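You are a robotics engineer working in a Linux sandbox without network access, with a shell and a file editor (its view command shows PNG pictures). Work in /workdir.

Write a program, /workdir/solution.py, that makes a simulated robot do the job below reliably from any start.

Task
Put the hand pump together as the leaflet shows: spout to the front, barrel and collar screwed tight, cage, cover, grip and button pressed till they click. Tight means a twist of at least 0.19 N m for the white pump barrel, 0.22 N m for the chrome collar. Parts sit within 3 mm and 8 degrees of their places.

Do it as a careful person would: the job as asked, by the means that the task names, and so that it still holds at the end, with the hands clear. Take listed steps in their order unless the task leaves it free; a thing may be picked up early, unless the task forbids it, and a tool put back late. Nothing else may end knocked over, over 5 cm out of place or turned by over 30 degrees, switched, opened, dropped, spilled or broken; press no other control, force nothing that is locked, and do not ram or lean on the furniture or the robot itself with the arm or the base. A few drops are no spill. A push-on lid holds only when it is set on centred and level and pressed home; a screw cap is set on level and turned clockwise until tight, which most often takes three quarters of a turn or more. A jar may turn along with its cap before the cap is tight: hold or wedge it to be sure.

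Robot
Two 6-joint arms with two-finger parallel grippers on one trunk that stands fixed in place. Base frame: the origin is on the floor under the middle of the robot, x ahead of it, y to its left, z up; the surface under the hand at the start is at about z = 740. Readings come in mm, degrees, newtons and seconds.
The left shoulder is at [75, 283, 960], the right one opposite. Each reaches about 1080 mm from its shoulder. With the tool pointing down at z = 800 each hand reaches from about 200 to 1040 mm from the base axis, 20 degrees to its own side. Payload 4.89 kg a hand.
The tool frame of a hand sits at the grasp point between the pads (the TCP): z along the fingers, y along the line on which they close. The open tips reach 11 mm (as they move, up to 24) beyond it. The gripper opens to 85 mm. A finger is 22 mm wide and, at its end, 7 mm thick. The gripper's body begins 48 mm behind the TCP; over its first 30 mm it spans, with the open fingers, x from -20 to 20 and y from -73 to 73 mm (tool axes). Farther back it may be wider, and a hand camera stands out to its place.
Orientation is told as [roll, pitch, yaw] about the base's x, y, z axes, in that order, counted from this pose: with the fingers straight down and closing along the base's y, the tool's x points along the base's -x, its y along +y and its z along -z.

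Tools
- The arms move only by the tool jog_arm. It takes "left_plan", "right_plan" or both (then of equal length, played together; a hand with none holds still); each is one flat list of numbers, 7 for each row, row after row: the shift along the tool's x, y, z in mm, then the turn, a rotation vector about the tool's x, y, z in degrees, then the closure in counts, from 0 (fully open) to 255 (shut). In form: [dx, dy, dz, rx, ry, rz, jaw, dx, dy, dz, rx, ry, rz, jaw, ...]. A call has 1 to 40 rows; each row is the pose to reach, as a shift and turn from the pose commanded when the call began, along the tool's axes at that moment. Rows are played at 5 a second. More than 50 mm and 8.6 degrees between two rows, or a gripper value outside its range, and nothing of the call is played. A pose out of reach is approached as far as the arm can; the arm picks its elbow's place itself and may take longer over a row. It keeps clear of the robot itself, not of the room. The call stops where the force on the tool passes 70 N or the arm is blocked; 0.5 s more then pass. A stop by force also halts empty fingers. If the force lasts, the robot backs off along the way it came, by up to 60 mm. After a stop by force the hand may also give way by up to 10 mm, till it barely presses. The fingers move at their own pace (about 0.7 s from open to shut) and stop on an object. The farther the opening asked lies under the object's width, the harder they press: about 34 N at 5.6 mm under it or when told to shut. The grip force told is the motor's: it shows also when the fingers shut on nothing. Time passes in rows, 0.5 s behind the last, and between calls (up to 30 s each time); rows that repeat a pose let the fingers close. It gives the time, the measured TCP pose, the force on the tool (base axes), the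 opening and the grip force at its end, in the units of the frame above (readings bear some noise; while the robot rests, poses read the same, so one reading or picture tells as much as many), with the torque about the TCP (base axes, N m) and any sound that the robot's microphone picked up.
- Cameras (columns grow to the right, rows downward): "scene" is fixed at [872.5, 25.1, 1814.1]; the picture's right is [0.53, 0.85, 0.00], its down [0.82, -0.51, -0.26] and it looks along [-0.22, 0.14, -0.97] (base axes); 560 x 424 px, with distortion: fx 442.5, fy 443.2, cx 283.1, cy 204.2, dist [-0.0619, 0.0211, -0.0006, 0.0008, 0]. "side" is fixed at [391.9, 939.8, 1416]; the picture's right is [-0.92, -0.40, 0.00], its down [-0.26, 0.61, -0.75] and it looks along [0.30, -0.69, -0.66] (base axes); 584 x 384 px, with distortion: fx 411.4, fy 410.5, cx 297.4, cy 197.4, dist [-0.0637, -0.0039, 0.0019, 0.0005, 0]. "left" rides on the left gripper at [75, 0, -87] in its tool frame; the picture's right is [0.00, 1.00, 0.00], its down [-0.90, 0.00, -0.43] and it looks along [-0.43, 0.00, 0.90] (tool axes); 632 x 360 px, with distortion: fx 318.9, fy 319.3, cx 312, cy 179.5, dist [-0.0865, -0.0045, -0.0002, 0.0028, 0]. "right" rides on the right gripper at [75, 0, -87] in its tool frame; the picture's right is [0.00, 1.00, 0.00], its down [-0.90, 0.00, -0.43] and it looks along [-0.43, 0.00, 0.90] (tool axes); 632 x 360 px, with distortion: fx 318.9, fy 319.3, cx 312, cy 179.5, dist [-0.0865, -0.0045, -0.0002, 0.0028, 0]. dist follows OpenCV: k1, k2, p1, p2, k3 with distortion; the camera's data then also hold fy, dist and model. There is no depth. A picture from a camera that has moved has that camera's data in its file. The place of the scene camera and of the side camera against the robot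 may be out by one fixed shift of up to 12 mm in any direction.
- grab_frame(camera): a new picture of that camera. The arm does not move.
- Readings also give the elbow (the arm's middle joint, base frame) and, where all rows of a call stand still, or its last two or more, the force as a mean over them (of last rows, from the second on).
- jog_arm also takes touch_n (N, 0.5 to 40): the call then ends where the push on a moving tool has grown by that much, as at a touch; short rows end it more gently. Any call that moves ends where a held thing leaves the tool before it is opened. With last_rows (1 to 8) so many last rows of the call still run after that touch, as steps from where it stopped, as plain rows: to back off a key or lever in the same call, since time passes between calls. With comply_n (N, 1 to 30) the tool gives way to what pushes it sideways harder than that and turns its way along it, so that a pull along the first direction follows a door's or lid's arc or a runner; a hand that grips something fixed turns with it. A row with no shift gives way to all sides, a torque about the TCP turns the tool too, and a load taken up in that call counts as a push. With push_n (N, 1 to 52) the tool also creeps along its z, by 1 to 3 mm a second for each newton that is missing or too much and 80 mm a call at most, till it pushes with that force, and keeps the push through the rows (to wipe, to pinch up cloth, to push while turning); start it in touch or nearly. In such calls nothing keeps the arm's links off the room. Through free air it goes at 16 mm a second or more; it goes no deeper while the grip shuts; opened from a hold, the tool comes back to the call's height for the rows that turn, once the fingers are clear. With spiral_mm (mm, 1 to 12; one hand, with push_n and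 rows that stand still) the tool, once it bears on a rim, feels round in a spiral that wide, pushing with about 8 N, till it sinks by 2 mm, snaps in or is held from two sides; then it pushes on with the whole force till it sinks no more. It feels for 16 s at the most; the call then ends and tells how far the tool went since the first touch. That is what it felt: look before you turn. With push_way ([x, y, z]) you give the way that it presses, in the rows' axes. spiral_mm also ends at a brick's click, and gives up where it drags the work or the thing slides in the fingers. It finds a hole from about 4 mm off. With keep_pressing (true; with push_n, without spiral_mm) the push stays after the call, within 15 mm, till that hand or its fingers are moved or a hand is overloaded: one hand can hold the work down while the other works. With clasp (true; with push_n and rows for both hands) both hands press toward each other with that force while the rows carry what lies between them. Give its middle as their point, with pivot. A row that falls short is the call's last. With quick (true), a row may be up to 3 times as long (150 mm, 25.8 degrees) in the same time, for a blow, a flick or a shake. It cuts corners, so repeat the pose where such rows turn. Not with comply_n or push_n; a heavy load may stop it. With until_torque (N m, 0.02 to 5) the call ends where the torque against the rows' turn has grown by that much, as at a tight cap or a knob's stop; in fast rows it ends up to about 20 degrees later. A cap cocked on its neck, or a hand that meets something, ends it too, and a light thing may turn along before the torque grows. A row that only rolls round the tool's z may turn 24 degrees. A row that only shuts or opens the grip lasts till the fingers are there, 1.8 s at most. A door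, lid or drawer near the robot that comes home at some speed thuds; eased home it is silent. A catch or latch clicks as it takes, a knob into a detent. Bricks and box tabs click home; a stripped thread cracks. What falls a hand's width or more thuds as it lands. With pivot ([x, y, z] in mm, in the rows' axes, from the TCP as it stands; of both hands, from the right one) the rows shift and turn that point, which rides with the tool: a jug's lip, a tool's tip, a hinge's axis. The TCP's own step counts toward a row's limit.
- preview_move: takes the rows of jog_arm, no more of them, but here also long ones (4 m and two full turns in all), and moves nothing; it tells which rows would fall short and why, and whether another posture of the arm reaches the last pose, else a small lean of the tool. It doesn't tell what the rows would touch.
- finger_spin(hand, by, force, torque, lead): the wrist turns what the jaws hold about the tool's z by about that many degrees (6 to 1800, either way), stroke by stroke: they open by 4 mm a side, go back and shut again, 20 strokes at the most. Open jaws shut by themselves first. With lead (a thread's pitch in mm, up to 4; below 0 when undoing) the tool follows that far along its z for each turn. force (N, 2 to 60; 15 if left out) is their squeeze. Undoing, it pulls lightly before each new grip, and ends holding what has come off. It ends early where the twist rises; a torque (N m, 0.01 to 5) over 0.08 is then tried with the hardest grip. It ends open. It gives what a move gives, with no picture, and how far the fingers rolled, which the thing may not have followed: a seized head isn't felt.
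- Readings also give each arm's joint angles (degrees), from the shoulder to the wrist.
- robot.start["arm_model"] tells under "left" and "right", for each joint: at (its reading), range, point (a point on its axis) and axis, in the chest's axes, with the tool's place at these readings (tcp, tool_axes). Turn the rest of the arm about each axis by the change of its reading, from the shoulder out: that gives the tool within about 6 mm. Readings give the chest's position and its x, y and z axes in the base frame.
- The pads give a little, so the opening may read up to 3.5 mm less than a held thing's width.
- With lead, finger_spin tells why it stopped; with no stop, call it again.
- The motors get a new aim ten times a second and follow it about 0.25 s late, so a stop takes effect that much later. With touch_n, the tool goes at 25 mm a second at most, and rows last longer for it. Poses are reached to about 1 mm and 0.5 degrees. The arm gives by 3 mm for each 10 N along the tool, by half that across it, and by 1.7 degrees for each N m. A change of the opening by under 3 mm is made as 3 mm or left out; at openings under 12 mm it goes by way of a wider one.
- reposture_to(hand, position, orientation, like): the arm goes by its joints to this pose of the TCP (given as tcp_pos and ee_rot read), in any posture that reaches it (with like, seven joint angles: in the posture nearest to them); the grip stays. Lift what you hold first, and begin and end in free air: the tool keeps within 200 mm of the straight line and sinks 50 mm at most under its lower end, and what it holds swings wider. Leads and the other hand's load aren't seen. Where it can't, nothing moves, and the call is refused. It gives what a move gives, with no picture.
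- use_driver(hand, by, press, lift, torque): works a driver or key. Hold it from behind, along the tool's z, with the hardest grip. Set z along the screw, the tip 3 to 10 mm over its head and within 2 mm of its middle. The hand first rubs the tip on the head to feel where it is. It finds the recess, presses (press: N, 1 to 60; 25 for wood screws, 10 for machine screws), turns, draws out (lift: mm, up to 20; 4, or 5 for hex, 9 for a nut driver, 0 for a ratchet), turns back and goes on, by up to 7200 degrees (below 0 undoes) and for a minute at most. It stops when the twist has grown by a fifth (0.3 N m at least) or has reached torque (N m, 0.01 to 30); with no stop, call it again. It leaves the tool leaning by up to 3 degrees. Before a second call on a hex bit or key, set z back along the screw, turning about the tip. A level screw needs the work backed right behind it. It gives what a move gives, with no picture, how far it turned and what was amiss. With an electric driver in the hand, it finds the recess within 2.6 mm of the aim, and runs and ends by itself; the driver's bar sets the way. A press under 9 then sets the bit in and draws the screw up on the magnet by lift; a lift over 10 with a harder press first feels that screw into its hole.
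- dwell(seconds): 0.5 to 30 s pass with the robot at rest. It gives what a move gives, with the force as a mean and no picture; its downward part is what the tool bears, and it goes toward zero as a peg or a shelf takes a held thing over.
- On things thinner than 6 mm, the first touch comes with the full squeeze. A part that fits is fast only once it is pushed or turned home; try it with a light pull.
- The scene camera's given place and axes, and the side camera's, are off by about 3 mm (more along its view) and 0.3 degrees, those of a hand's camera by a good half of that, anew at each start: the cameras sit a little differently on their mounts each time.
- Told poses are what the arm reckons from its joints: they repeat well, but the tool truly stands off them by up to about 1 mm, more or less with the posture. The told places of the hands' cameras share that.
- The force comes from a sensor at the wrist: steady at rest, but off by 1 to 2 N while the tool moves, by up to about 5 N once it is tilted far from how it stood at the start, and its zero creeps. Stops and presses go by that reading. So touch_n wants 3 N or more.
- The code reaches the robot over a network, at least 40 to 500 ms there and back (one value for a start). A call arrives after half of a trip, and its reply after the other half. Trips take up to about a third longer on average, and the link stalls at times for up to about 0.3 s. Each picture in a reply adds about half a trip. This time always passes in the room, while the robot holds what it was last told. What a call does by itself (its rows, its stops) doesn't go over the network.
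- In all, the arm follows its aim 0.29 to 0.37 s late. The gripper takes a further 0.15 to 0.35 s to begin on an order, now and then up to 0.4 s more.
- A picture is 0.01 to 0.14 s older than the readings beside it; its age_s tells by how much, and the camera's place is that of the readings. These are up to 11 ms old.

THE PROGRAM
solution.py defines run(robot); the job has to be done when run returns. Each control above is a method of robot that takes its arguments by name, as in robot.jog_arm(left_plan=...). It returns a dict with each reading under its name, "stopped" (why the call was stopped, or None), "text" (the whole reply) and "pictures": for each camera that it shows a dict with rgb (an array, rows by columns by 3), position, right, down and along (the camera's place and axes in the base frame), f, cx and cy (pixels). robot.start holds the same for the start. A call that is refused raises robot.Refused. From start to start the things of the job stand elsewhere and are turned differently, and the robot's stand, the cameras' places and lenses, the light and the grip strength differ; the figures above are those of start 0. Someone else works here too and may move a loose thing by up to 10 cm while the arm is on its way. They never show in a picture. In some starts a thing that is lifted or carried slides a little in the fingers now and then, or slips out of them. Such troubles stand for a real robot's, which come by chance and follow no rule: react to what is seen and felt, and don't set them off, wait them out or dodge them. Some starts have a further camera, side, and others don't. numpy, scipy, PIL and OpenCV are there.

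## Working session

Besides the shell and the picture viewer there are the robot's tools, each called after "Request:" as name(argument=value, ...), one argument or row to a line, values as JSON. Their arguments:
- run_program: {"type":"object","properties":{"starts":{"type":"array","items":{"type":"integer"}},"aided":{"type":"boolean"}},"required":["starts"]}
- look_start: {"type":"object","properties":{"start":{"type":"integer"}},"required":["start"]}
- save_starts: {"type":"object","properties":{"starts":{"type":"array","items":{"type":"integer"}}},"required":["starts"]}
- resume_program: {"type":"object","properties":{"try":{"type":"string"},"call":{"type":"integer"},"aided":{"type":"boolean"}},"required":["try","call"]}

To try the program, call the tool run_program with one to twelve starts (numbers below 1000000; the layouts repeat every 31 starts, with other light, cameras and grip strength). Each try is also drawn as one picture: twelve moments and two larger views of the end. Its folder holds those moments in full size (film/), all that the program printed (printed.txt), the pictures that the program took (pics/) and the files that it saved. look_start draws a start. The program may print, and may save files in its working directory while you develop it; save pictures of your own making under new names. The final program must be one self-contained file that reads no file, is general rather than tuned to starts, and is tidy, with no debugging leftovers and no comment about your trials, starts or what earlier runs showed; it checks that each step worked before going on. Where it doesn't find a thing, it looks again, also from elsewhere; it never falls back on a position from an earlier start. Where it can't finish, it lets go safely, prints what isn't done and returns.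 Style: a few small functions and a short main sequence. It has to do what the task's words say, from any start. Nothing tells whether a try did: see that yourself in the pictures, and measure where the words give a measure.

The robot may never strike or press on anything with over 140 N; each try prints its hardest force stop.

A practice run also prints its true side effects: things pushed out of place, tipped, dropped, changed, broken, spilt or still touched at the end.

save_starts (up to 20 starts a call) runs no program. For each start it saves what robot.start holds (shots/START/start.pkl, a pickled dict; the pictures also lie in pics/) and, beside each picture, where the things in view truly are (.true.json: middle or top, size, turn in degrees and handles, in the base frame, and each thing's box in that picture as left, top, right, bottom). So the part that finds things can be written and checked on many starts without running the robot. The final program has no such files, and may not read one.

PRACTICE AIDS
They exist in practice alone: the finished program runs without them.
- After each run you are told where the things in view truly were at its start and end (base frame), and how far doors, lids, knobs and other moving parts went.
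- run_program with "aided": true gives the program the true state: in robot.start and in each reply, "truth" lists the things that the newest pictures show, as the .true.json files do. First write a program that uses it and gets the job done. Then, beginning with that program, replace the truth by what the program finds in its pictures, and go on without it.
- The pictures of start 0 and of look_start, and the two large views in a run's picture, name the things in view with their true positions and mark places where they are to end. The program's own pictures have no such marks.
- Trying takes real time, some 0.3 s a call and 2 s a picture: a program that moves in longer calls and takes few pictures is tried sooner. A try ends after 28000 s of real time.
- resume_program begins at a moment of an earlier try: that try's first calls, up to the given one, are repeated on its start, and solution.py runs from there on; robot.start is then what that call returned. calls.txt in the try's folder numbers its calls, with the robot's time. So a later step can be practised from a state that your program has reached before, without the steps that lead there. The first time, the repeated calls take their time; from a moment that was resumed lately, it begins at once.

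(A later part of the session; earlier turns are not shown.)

```bash
cd /workdir; ls; wc -l src/*
```

```text
dev
pics
runs
shots
solution.py
src
start0
  216 src/a_shapes.py
   81 src/b_models.py
  207 src/c_vision.py
  284 src/d_find.py
  147 src/e_room.py
  164 src/f_arm.py
  137 src/g_plan.py
  306 src/h_job.py
   33 src/z_main.py
 1575 total
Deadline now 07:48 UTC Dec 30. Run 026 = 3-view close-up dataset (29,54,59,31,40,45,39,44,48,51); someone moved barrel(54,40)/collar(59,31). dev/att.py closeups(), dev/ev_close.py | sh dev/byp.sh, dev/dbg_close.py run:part
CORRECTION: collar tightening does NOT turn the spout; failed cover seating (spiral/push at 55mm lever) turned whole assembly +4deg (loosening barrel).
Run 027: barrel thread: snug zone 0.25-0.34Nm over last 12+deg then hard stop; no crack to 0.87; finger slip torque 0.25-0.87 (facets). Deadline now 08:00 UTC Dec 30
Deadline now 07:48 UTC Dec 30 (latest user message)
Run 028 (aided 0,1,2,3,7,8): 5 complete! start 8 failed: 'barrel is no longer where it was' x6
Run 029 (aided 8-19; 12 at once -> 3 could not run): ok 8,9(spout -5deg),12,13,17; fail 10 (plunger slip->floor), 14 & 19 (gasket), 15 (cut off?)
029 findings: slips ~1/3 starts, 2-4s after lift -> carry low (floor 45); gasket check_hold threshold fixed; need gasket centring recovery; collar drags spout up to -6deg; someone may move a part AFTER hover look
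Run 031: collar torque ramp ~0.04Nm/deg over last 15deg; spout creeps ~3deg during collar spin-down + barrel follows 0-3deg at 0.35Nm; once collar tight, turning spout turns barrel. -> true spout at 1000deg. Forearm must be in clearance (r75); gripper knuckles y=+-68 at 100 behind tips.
```

```bash
cd /workdir; cat src/a_shapes.py src/b_models.py src/c_vision.py
```

```text
"""Puts the hand pump together: the left hand fits the parts, the right hand fetches far ones."""
import contextlib
import dataclasses
import functools
import itertools

import cv2
import numpy as np
from scipy.spatial import ConvexHull
from scipy.spatial.transform import Rotation

TABLE = 740.0
UP = np.array([0.0, 0.0, 1.0])
DOWN = np.diag([-1.0, 1.0, -1.0])


class Trouble(Exception):
    """A step did not work."""


class Lost(Exception):
    """A part is nowhere to be seen."""


# ---------------------------------------------------------------- geometry

def norm(v):
    return np.linalg.norm(v, axis=-1)


def unit(v):
    return v / np.maximum(norm(v), 1e-9)[..., None]


def turn(degrees):
    """Rotation matrices of rotation vectors."""
    degrees = np.array(degrees, float)
    return Rotation.from_rotvec(degrees.reshape(-1, 3), degrees=True).as_matrix().reshape(degrees.shape + (3,))


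def about(axis, degrees):
    return turn(np.multiply.outer(degrees, np.eye(3)["xyz".index(axis)]))


def angle(a, b):
    return np.degrees(np.arctan2(norm(np.cross(a, b)), np.sum(a * b, -1)))


def pose(position, rotation=np.eye(3)):
    """4 x 4 poses; positions and rotations may be stacks."""
    position, rotation = np.asarray(position, float), np.asarray(rotation, float)
    T = np.zeros(np.broadcast_shapes(position.shape[:-1], rotation.shape[:-2]) + (4, 4))
    T[..., :3, :3], T[..., :3, 3], T[..., 3, 3] = rotation, position, 1
    return T


def shifted(T, by):
    return pose(T[..., :3, 3] + by, T[..., :3, :3])


def backed(T, by):
    """A tool pose drawn back along the fingers."""
    return shifted(T, -by * T[..., :3, 2])


def tilt(T):
    return angle(T[..., :3, 2], UP)


def departure(T, origin):
    """The shift and turn that lead from the origin to a pose, along the outer axes."""
    return np.r_[T[:3, 3] - origin[:3, 3], Rotation.from_matrix(T[:3, :3] @ origin[:3, :3].T).as_rotvec(degrees=True)]


def carry(T, points):
    """Points given in the frame T, told in the outer frame."""
    return np.asarray(points, float) @ np.swapaxes(T[..., :3, :3], -1, -2) + (T[..., None, :3, 3] if T.ndim > 2 else T[:3, 3])


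def into(T, points):
    return (points - T[:3, 3]) @ T[:3, :3]


def grid(*axes):
    return np.array(list(itertools.product(*axes)), float)


class Tube:
    """A hollow or solid cylinder along z."""

    def __init__(self, inner, outer, low, high, x=0.0):
        self.inner, self.outer, self.low, self.high = inner, outer, low, high
        self.origin = np.array([x, 0.0, 0.0])
        self.corners = np.vstack([self.circle(outer, z, 12)[0] for z in (low, high)])

    def circle(self, radius, z, count):
        a = np.arange(count) * 2 * np.pi / count
        out = np.array([np.cos(a), np.sin(a), 0 * a]).T
        return self.origin + z * UP + radius * out, out[:, [1, 0, 2]] * [-1, 1, 1]

    def rims(self):
        return [(self.origin[0], r, z) for r in (self.inner, self.outer) if r for z in (self.low, self.high)]

    def distance(self, P):
        r = np.hypot(P[..., 0] - self.origin[0], P[..., 1])
        side = np.maximum(r - self.outer, self.inner - r) if self.inner else r - self.outer
        end = np.maximum(P[..., 2] - self.high, self.low - P[..., 2])
        return np.hypot(np.maximum(side, 0), np.maximum(end, 0)) + np.minimum(np.maximum(side, end), 0)

    def blocks(self, P, eye, slack):
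        """Whether the body, less some slack, lies between the points and the eye."""
        D, P = eye - P, P - self.origin
        ends = np.sort(np.subtract.outer([self.low + slack, self.high - slack], P[:, 2]) / (D[:, 2] + 1e-9), 0)
        first, last = np.maximum(ends[0], 0), np.minimum(ends[1], 1)
        nearest = np.clip(-np.sum(P[:, :2] * D[:, :2], 1) / (np.sum(D[:, :2] ** 2, 1) + 1e-9), first, last)
        r = [norm(P[:, :2] + t[:, None] * D[:, :2]) for t in (nearest, first, last)]
        return (first < last) & (r[0] < self.outer - slack) & (np.maximum(r[1], r[2]) > self.inner + slack * bool(self.inner))

    def outline(self, eye, step, joints):
        lines = [self.circle(r, z, int(2 * np.pi * r / step) + 4) for x, r, z in self.rims() if (x, r, z) not in joints]
        x, y = (eye - self.origin)[:2]
        if np.hypot(x, y) > self.outer:
            z = np.arange(self.low + step / 2, self.high, step)
            for a in np.arctan2(y, x) + np.array([-1, 1]) * np.arccos(self.outer / np.hypot(x, y)):
                lines.append((self.origin + np.c_[0 * z + self.outer * np.cos(a), 0 * z + self.outer * np.sin(a), z], np.outer(0 * z + 1, UP)))
        return lines


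class Sphere:
    def __init__(self, radius):
        self.radius, self.middle = radius, UP * radius
        self.corners = self.middle + radius * unit(grid((-1, 0, 1), (-1, 0, 1), (-1, 0, 1)))

    def rims(self):
        return []

    def distance(self, P):
        return norm(P - self.middle) - self.radius

    def blocks(self, P, eye, slack):
        D = eye - P
        t = np.clip(np.sum((self.middle - P) * D, 1) / np.sum(D * D, 1), 0, 1)
        return self.distance(P + t[:, None] * D) < -slack

    def outline(self, eye, step, joints):
        sight, sine = unit(eye - self.middle), self.radius / norm(eye - self.middle)
        u = unit(np.cross(sight, [0.3, 0.5, 0.8]))
        a = np.arange(0, 2 * np.pi, step / self.radius)
        out = np.outer(np.cos(a), u) + np.outer(np.sin(a), np.cross(sight, u))
        return [(self.middle + self.radius * (sine * sight + np.sqrt(1 - sine ** 2) * out), np.cross(sight, out))]


class Hull:
    """The convex body round some corners."""

    def __init__(self, corners):
        self.corners = np.asarray(corners, float)
        hull = ConvexHull(self.corners)
        self.planes = np.unique(hull.equations.round(6), axis=0)
        self.edges = [self.corners[np.delete(hull.simplices[i], k)] for (i, k), j in np.ndenumerate(hull.neighbors)
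                      if i < j and hull.equations[i, :3] @ hull.equations[j, :3] < 0.99]

    def rims(self):
        return []

    def distance(self, P):
        return np.max(P @ self.planes[:, :3].T + self.planes[:, 3], -1)

    def blocks(self, P, eye, slack):
        rate = (eye - P) @ self.planes[:, :3].T + 1e-9
        t = -(P @ self.planes[:, :3].T + self.planes[:, 3] + slack) / rate
        return np.where(rate < 0, t, 0).max(1).clip(0) < np.where(rate > 0, t, 1).min(1).clip(None, 1)

    def outline(self, eye, step, joints):
        lines = []
        for a, b in self.edges:
            t = np.arange(step / 2, norm(b - a), step)
            lines.append((a + np.outer(t, unit(b - a)), np.outer(0 * t + 1, unit(b - a))))
        return lines


def box(xs, ys, zs):
    return Hull(grid(xs, ys, zs))


class Shape:
    """A rigid thing made of simple bodies."""

    def __init__(self, *bodies):
        self.bodies = bodies
        self.corners = np.vstack([b.corners for b in bodies])
        self.middle = (self.corners.min(0) + self.corners.max(0)) / 2
        self.radius = norm(self.corners - self.middle).max()
        self.height = self.corners[:, 2].max()
        rims = [rim for b in bodies for rim in b.rims()]
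        self.joints = {rim for rim in rims if rims.count(rim) > 1}

    def distance(self, P):
        return np.min([b.distance(P) for b in self.bodies], 0)

    def skin(self):
        """Points spread at random over the surface, and the normals there."""
        P = np.random.default_rng(0).uniform(self.corners.min(0) - 1, self.corners.max(0) + 1, (30000, 3))
        P = P[abs(self.distance(P) - 0.4) < 0.3][:900]
        normals = unit(np.stack([self.distance(P + 0.01 * axis) - self.distance(P) for axis in np.eye(3)], 1))
        return P - self.distance(P)[:, None] * normals, normals

    def blocks(self, P, eye, slack=0.1):
        return np.any([b.blocks(P, eye, slack) for b in self.bodies], 0)

    def outline(self, eye, step):
        """Points and directions of the edges that show from the eye."""
        P, T = map(np.vstack, zip(*[line for b in self.bodies for line in b.outline(eye, step, self.joints)]))
        shows = ~self.blocks(P, eye)
        return P[shows], T[shows]


# ---------------------------------------------------------------- the things of the job

BOARD_COLOUR, WOOD, GREY, BLUE, GREEN, YELLOW, ORANGE, RED, UNSEEN = range(9)
HUES = np.array([(0, 0), (0.5, -0.33), (0.24, 0.02), (-0.1, 0.5), (-0.3, -0.4), (0.33, -0.75), (0.8, -0.55), (1.0, -0.05)])


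ANY, BLACK, MATT, WHITE, CHROME = (-3, 3), (-3, -0.55), (-0.5, 0.25), (0.0, 3), (-0.5, 3)
SPOUT_SEAT, GASKET_WALL = 55.0, 24.3


@dataclasses.dataclass(eq=False)
class Part:
    """A pump part. Its frame has the origin at its foot and z up, as it sits in the pump."""

    name: str
    colour: int
    shade: tuple  # how light it is beside the board (natural logarithm, least and most)
    shape: Shape
    width: float  # the opening of the fingers that hold it
    hold: tuple  # lowest and highest z of the stretch that they may take
    tips: float  # z of their tips while it is fitted
    seat: float  # height of its foot over the table when it is home
    proud: float  # how much higher it may stand when it is let go
    straddle: float = 0  # the opening of the fingers that push it home
    top: float = 0  # z at which they push, if that is not its very top
    twist: float = 0  # N m, if it is screwed on
    clicks: bool = False

    def __post_init__(self):
        self.coloured = Shape(self.shape.bodies[0]) if self.colour == ORANGE else self.shape
        self.thin = self.shape.height < 6
        self.top = self.top or np.ceil(self.shape.height)


BALL = Part("ball", BLUE, ANY, Shape(Sphere(7.9)), 16, (7, 9), 4.3, 61, 2.5, top=15.5)
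CAGE = Part("cage", YELLOW, ANY, Shape(Tube(9.5, 13.1, 0, 19), Tube(0, 13.1, 19, 21.3)), 26, (1, 22), 6, 60, 3, top=21.6, clicks=True)
BARREL = Part("barrel", GREY, WHITE, Shape(Tube(14.5, 20, 0, 40), Tube(14.5, 27, 40, 45), Tube(14.5, 20, 45, 90)),
              39.5, (47, 90), 62, 50, 8, straddle=26, twist=0.45)
GASKET = Part("gasket", GREY, BLACK, Shape(Tube(20.7, 28, 0, 4)), 7, (0, 4), 0.4, 95, 48, straddle=44)
SPOUT = Part("spout", GREY, CHROME, Shape(Tube(21.5, 28, 0, 28), Tube(5, 7.5, 28, 36, SPOUT_SEAT),
                                          Hull([(x, i * y, z) for x, y in ((23.5, 15), (97, 8.5)) for i in (-1, 1) for z in (0, 28)])),
             56, (0, 28), 10, 99, 3, straddle=44, top=28)
PLUNGER = Part("plunger", ORANGE, ANY, Shape(Tube(0, 13.3, 0, 10), Tube(0, 6, 10, 98)), 12, (30, 98), 72, 82, 3)
BUSH = Part("bush", GREY, MATT, Shape(Tube(6.6, 14.2, 0, 6.8), Tube(6.6, 18.5, 6.8, 15.6)), 36.7, (6.5, 16), 8.8, 133, 9, straddle=16)
SEAL = Part("seal", RED, ANY, Shape(Tube(6.5, 12.5, 0, 5)), 25, (0, 5), 0.4, 149, 33, straddle=15)
COLLAR = Part("collar", GREY, CHROME, Shape(Tube(20.5, 24, 0, 28), Tube(6.8, 24, 28, 34)), 48, (0, 34), 14, 127, 8.5, straddle=20, twist=0.45)
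VALVE = Part("valve", GREEN, ANY, Shape(Tube(0, 4.3, 0, 7), Tube(0, 6.5, 7, 16.1), Tube(0, 5.1, 16.1, 17.6)), 13, (7, 17), 9.5, 127, 7)
COVER = Part("cover", GREY, CHROME, Shape(Tube(9, 11.9, 0, 19), Tube(0, 11.8, 19, 21.6), Tube(0, 10.5, 21.6, 23)), 24, (0, 23), 9, 127, 7, clicks=True)
GRIP = Part("grip", GREY, BLACK, Shape(Tube(6.3, 23.3, 0, 12), Tube(0, 23.3, 12, 15), Tube(16.5, 23.3, 15, 20)),
            46.5, (0, 20), 5, 168, 9, top=14, clicks=True)
BUTTON = Part("button", GREY, MATT, Shape(Tube(0, 15.7, 0, 13.6)), 32, (0, 14), 7, 182.2, 7, clicks=True)
PARTS = (BALL, CAGE, BARREL, GASKET, SPOUT, PLUNGER, BUSH, SEAL, COLLAR, VALVE, COVER, GRIP, BUTTON)

BLOCK = Shape(box((-42, 42), (-60, 60), (0, 20)))
NECK = Shape(Tube(0, 20, 40, 50), Tube(0, 14, 50, 60), Tube(6.2, 9, 60, 64))
NUT = Shape(Hull([(23.1 * np.cos(a), 23.1 * np.sin(a), z) for a in np.arange(6) * np.pi / 3 for z in (20, 40)]),
            box((-6, 6), (-41, -20), (26, 38)))
BASE = Shape(*BLOCK.bodies, *NUT.bodies, *NECK.bodies)

BOARD = Shape(box((-150, 150), (-125, 125), (0, 8)))
NESTS = [(Shape(Tube(inner, outer, 8, top)), np.array([x, y, 0])) for x, y, inner, outer, top in
         ((-105, -80, 4.5, 8, 16), (-105, 80, 4.5, 8, 16), (-35, 80, 14, 17.5, 16), (100, -80, 13.5, 17.5, 20))]
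NESTS += [(Shape(box(xs, (y - 2.5, y + 2.5), (8, 16))), np.zeros(3)) for xs, ys in
          (((-50, -20), (-9, 9)), ((20, 50), (-13, 2.5)), ((70, 130), (45, 85))) for y in ys]
LEAFLET = Shape(Hull([(x, y, z) for x, z in ((0, 0), (0, 4), (187, 265), (193, 261), (193, 0)) for y in (-210, 210)]))


def tip_reach(width):
    """How far the finger tips stand beyond the TCP."""
    return np.sqrt(57.5 ** 2 - (width / 2 - 5.5) ** 2) - 33.2


def fingers(width):
    """The fingers and their links in the tool frame."""
    pad = [(11, 0, 0), (11, 7.5, 0), (11, 0, 38), (11, 7.5, 38)]
    back = [(8, 7, 6), (8, 10.5, 14), (8, 7, 38), (8, 13, 38)]
    link = [(19.5, 1, 39), (19.5, 12, 39), (14, 29, 46), (14, 31, 55), (19.5, 31, 90), (19.5, 7 - width / 2, 90)]
    return Shape(*[Hull([(i * x, side * (width / 2 + y), tip_reach(width) - behind) for x, y, behind in piece for i in (-1, 1)])
                   for piece in (pad, back, link) for side in (-1, 1)])


# ---------------------------------------------------------------- pictures

CAMERA = pose([75, 0, -87], np.array([[0, 1, 0], [-0.9027, 0, -0.4303], [-0.4303, 0, 0.9027]]).T)


def sample(image, uv, how=cv2.INTER_LINEAR, outside=0):
    flat = np.ascontiguousarray(uv, np.float32).reshape(-1, 2)
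    rows = np.resize(flat, (len(flat) // 1024 + 1, 1024, 2))
    out = cv2.remap(image, rows, None, how, borderMode=cv2.BORDER_CONSTANT, borderValue=outside)
    return out.reshape((-1,) + image.shape[2:])[:len(flat)].reshape(uv.shape[:-1] + image.shape[2:])


class Camera:
    """A hand camera: its place on the tool, and the hue in which it shows the board."""

    def __init__(self):
        self.mount, self.tint = CAMERA, np.zeros(2)

    def balance(self, views):
        hues = np.vstack([view.hue[::4, ::4][view.free[::4, ::4]] for view in views])
        self.tint = np.median(hues[hues[:, 0] - hues[:, 1] > 0.55], 0) - HUES[WOOD]
        for spread in (0.15, 0.08):
            near = hues[norm(hues - self.tint) < spread]
            self.tint = np.median(near, 0) if len(near) > 500 else self.tint
        for view in views:
            view.label()


class View:
    """A picture of a hand camera, with the pose of the tool and the fingers' opening."""

    def __init__(self, picture, camera, tool, width):
        self.camera, self.tool, self.fingers = camera, tool, fingers(width)
        self.focal, self.centre = np.array([picture["f"], picture["fy"]]), np.array([picture["cx"], picture["cy"]])
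        self.lens = picture["dist"]
        rgb = picture["rgb"].astype(np.float32)
        self.tones = np.sqrt(cv2.GaussianBlur(rgb, (0, 0), 0.7) / 255 + 0.01)
        logs = cv2.GaussianBlur(np.log(rgb + 2), (0, 0), 0.7)
        self.hue, self.light = logs[..., ::2] - logs[..., 1:2], logs[..., 1].copy()
        self.glare = logs.min(-1) > np.log(225)
        self.free = ~self.cover(self.fingers, tool, 2)
        self.label()

    @property
    def frame(self):
        return self.tool @ self.camera.mount

    def label(self):
        red, blue = np.moveaxis(self.hue - self.camera.tint.astype(np.float32), -1, 0)
        labels = np.argmin([(red - r) ** 2 + 0.36 * (blue - b) ** 2 for r, b in HUES.tolist()], 0)
        self.seen = np.select([~self.free, self.glare], [UNSEEN, GREY], labels).astype(np.uint8)

    def contrast(self):
        """How much of an edge runs through each pixel, from 0 to 1."""
        rise = sum(np.sum(np.gradient(self.tones, axis=axis) ** 2, -1) for axis in (0, 1))
        return cv2.GaussianBlur(rise / (rise + 0.02 ** 2) * self.free, (0, 0), 1)

    def bend(self, x, y):
        k1, k2, p1, p2 = map(float, self.lens[:4])
        r2 = np.minimum(x * x + y * y, 2.5)
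        s = 1 + (k1 + k2 * r2) * r2 + 2 * p1 * y + 2 * p2 * x
        return np.stack([x * s + p2 * r2, y * s + p1 * r2], -1)

    def project(self, points):
        frame = self.frame
        x, y, z = frame[:3, :3].T @ np.reshape(points, (-1, 3)).T - (frame[:3, 3] @ frame[:3, :3])[:, None]
        z = np.maximum(z, 1)
        return (self.bend(x / z, y / z) * self.focal + self.centre).reshape(np.shape(points)[:-1] + (2,))

    def cover(self, shape, T, grow):
        """The pixels that a shape takes up."""
        mask = np.zeros(self.light.shape, np.uint8)
        for body in shape.bodies:
            ends, t = carry(T, body.corners), np.linspace(0, 1, 6)[:, None, None, None]
            points = (ends[:, None] * t + ends[None] * (1 - t)).reshape(-1, 3)
            points = points[into(self.frame, points)[:, 2] > 15]
            if len(points):
                cv2.fillConvexPoly(mask, cv2.convexHull(self.project(points).round().clip(-2e3, 2e3).astype(np.int32)), 1)
        return cv2.dilate(mask, np.ones((2 * grow + 1, 2 * grow + 1))) > 0

    def colours(self, points):
        return sample(self.seen, self.project(points), cv2.INTER_NEAREST, UNSEEN)

    def lightness(self, points):
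        return sample(self.light, self.project(points), outside=5)

    def scale(self, point):
        """Millimetres to a pixel at a point."""
        return norm(point - self.frame[:3, 3]) / self.focal[0]

    def outline(self, shape, T, border, hiding=()):
        """The points of a shape's outline that show, with their pixels and the normals in the picture."""
        eye, middle = self.frame[:3, 3], carry(T, shape.middle)
        P, along = shape.outline(into(T, eye), max(2.2 * self.scale(middle), shape.radius / 25))
        P, along = carry(T, P), along @ T[:3, :3].T
        uv = self.project(P)
        shows = np.all((uv > border) & (uv < np.array(self.light.shape[::-1]) - border - 1), 1)
        for other, where in hiding:
            shows &= ~other.blocks(into(where, P), into(where, eye))
        if not self.clear(uv[shows]):
            shows &= ~self.fingers.blocks(into(self.tool, P), into(self.tool, eye), -0.5)
        P, uv = P[shows], uv[shows]
        return P, uv, unit(self.project(P + 0.1 * along[shows]) - uv)[:, ::-1] * [1, -1]

    def overlay(self, shape, T, shifts):
        """How well the outline lies on edges after each of some shifts of the shape."""
        P, _, normal = self.outline(shape, T, 2)
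        uv = self.project(P + shifts[:, None])
        rise = np.sum((sample(self.tones, uv + 0.6 * normal) - sample(self.tones, uv - 0.6 * normal)) ** 2, -1)
        return np.sum(rise / (rise + 0.03 ** 2), 1) / (len(P) + 1)

    def edges(self, shape, T, reach, hiding):
        """Looks across the shape's outline for edges: points, normals, offsets (pixels) and strengths."""
        P, uv, normal = self.outline(shape, T, reach + 2, hiding)
        steps = np.arange(-reach - 1, reach + 1.01, 0.5)
        tones = sample(self.tones, uv[:, None] + steps[:, None] * normal[:, None])
        rise = norm(tones[:, 2:] - tones[:, :-2])
        peaks = rise[:, 1:-1] * (rise[:, 1:-1] >= np.maximum(rise[:, 2:], rise[:, :-2]))
        k = np.argmax(np.sqrt(peaks) * np.exp(-0.7 * (steps[2:-2] / reach) ** 2), 1)
        before, at, after = (rise[np.arange(len(k)), k + i] for i in range(3))
        offset = steps[k + 2] + (0.25 * (after - before) / np.maximum(2 * at - before - after, 1e-6)).clip(-0.5, 0.5)
        strength = peaks[np.arange(len(k)), k] ** 2
        return P, normal, offset, strength / (strength + 0.02 ** 2)

    def clear(self, uv):
        return not len(uv) or self.free[uv[:, 1].astype(int), uv[:, 0].astype(int)].all()

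    def sensitivity(self, P, normal):
        """Pixels along the normal for each millimetre that the points shift."""
        uv = self.project(P)
        return np.stack([np.sum((self.project(P + 0.1 * axis) - uv) * normal, 1) for axis in np.eye(3)], 1) * 10


def nudge(T, step, pivot):
    """A pose after a small shift (mm) and turn (degrees) about a pivot."""
    R = turn(step[3:])
    return pose(pivot + step[:3] - R @ pivot, R) @ T


def levers(arms, J):
    return np.c_[J, np.radians(np.cross(arms, J))]


def edge_equations(view, shape, T, reach, hiding=()):
    """Weighted rows that tie a shift and turn of the shape to the edges in a view."""
    P, normal, offset, strength = view.edges(shape, T, reach, hiding)
    J = view.sensitivity(P, normal)
    weight = 0.5 * np.sqrt(strength / (1 + (2.5 * offset / reach) ** 2))
    return P, J * weight[:, None], offset * weight


def fit(shape, T, views, spread, reaches=(5, 4, 3, 2, 2), axes=np.eye(3), hiding=()):
    """Moves a shape onto the pictures' edges; spread is how far it may shift and turn along the axes."""
    prior = np.kron(np.eye(2), axes.T) / np.array(spread, float)[:, None]
    moved = np.zeros(6)
    for reach in reaches:
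        pivot, rows, wanted = carry(T, shape.middle), [prior], [-prior @ moved]
        for view in views:
            P, J, offset = edge_equations(view, shape, T, reach, hiding)
            rows.append(levers(P - pivot, J))
            wanted.append(offset)
        step = np.linalg.lstsq(np.vstack(rows), np.concatenate(wanted), rcond=None)[0]
        T, moved = nudge(T, step, pivot), moved + step
    return T


def centre_camera(shape, T, views):
    """Searches the sideways shifts of a thing and of the camera on its hand that suit views from all round."""
    span, options = np.arange(-14, 14.1, 0.7), grid(*[np.arange(-7, 7.1, 1)] * 4)
    score = 0
    for view in views:
        scores = view.overlay(shape, T, grid(span, span, [0])).reshape(len(span), -1).astype(np.float32)
        shifts = options[:, :2] - options[:, 2:] @ view.tool[:2, :2].T
        score = score + sample(cv2.GaussianBlur(scores, (0, 0), 0.7), (shifts[:, ::-1] - span[0]) / 0.7)
    thing, camera = np.c_[options[score.argmax()].reshape(2, 2), np.zeros(2)]
    views[0].camera.mount = shifted(views[0].camera.mount, camera)
    return shifted(T, thing)


def calibrate(shapes, poses, views, reaches):
    """Fits the cameras' mounts together with the poses of things that stand on the table."""
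    cameras = list(dict.fromkeys(view.camera for view in views))
    prior = np.diag(1 / np.array([2, 2, 2, 0.2, 0.2, 0.2] * len(cameras) + [20, 20, 0.1, 0.02, 0.02, 10] * len(shapes)))
    for reach in reaches:
        moved = [departure(camera.mount, CAMERA) for camera in cameras] + [np.eye(6)[2] * (T[2, 3] - TABLE) for T in poses]
        rows, wanted = [prior], [-prior @ np.concatenate(moved)]
        for view, (k, shape) in itertools.product(views, enumerate(shapes)):
            P, J, offset = edge_equations(view, shape, poses[k], reach)
            row, on_tool = np.zeros((len(P), len(moved), 6)), J @ view.tool[:3, :3]
            row[:, len(cameras) + k] = levers(P - poses[k][:3, 3], J)
            row[:, cameras.index(view.camera)] = -levers(into(view.tool, P) - view.camera.mount[:3, 3], on_tool)
            rows.append(row.reshape(-1, len(prior)))
            wanted.append(offset)
        steps = np.linalg.lstsq(np.vstack(rows), np.concatenate(wanted), rcond=None)[0].reshape(-1, 6)
        for camera, step in zip(cameras, steps):
            camera.mount = nudge(camera.mount, step, camera.mount[:3, 3])
        poses = [nudge(T, step, T[:3, 3]) for T, step in zip(poses, steps[len(cameras):])]
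    return poses


def edge_support(shape, T, views, hiding=()):
    """The share of the outline that lies on edges of the pictures."""
    found = [view.edges(shape, T, 2, hiding)[2:] for view in views]
    hits = np.concatenate([strength * np.exp(-(offset / 1.2) ** 2) for offset, strength in found] + [np.zeros(10)])
    return hits.mean()
```

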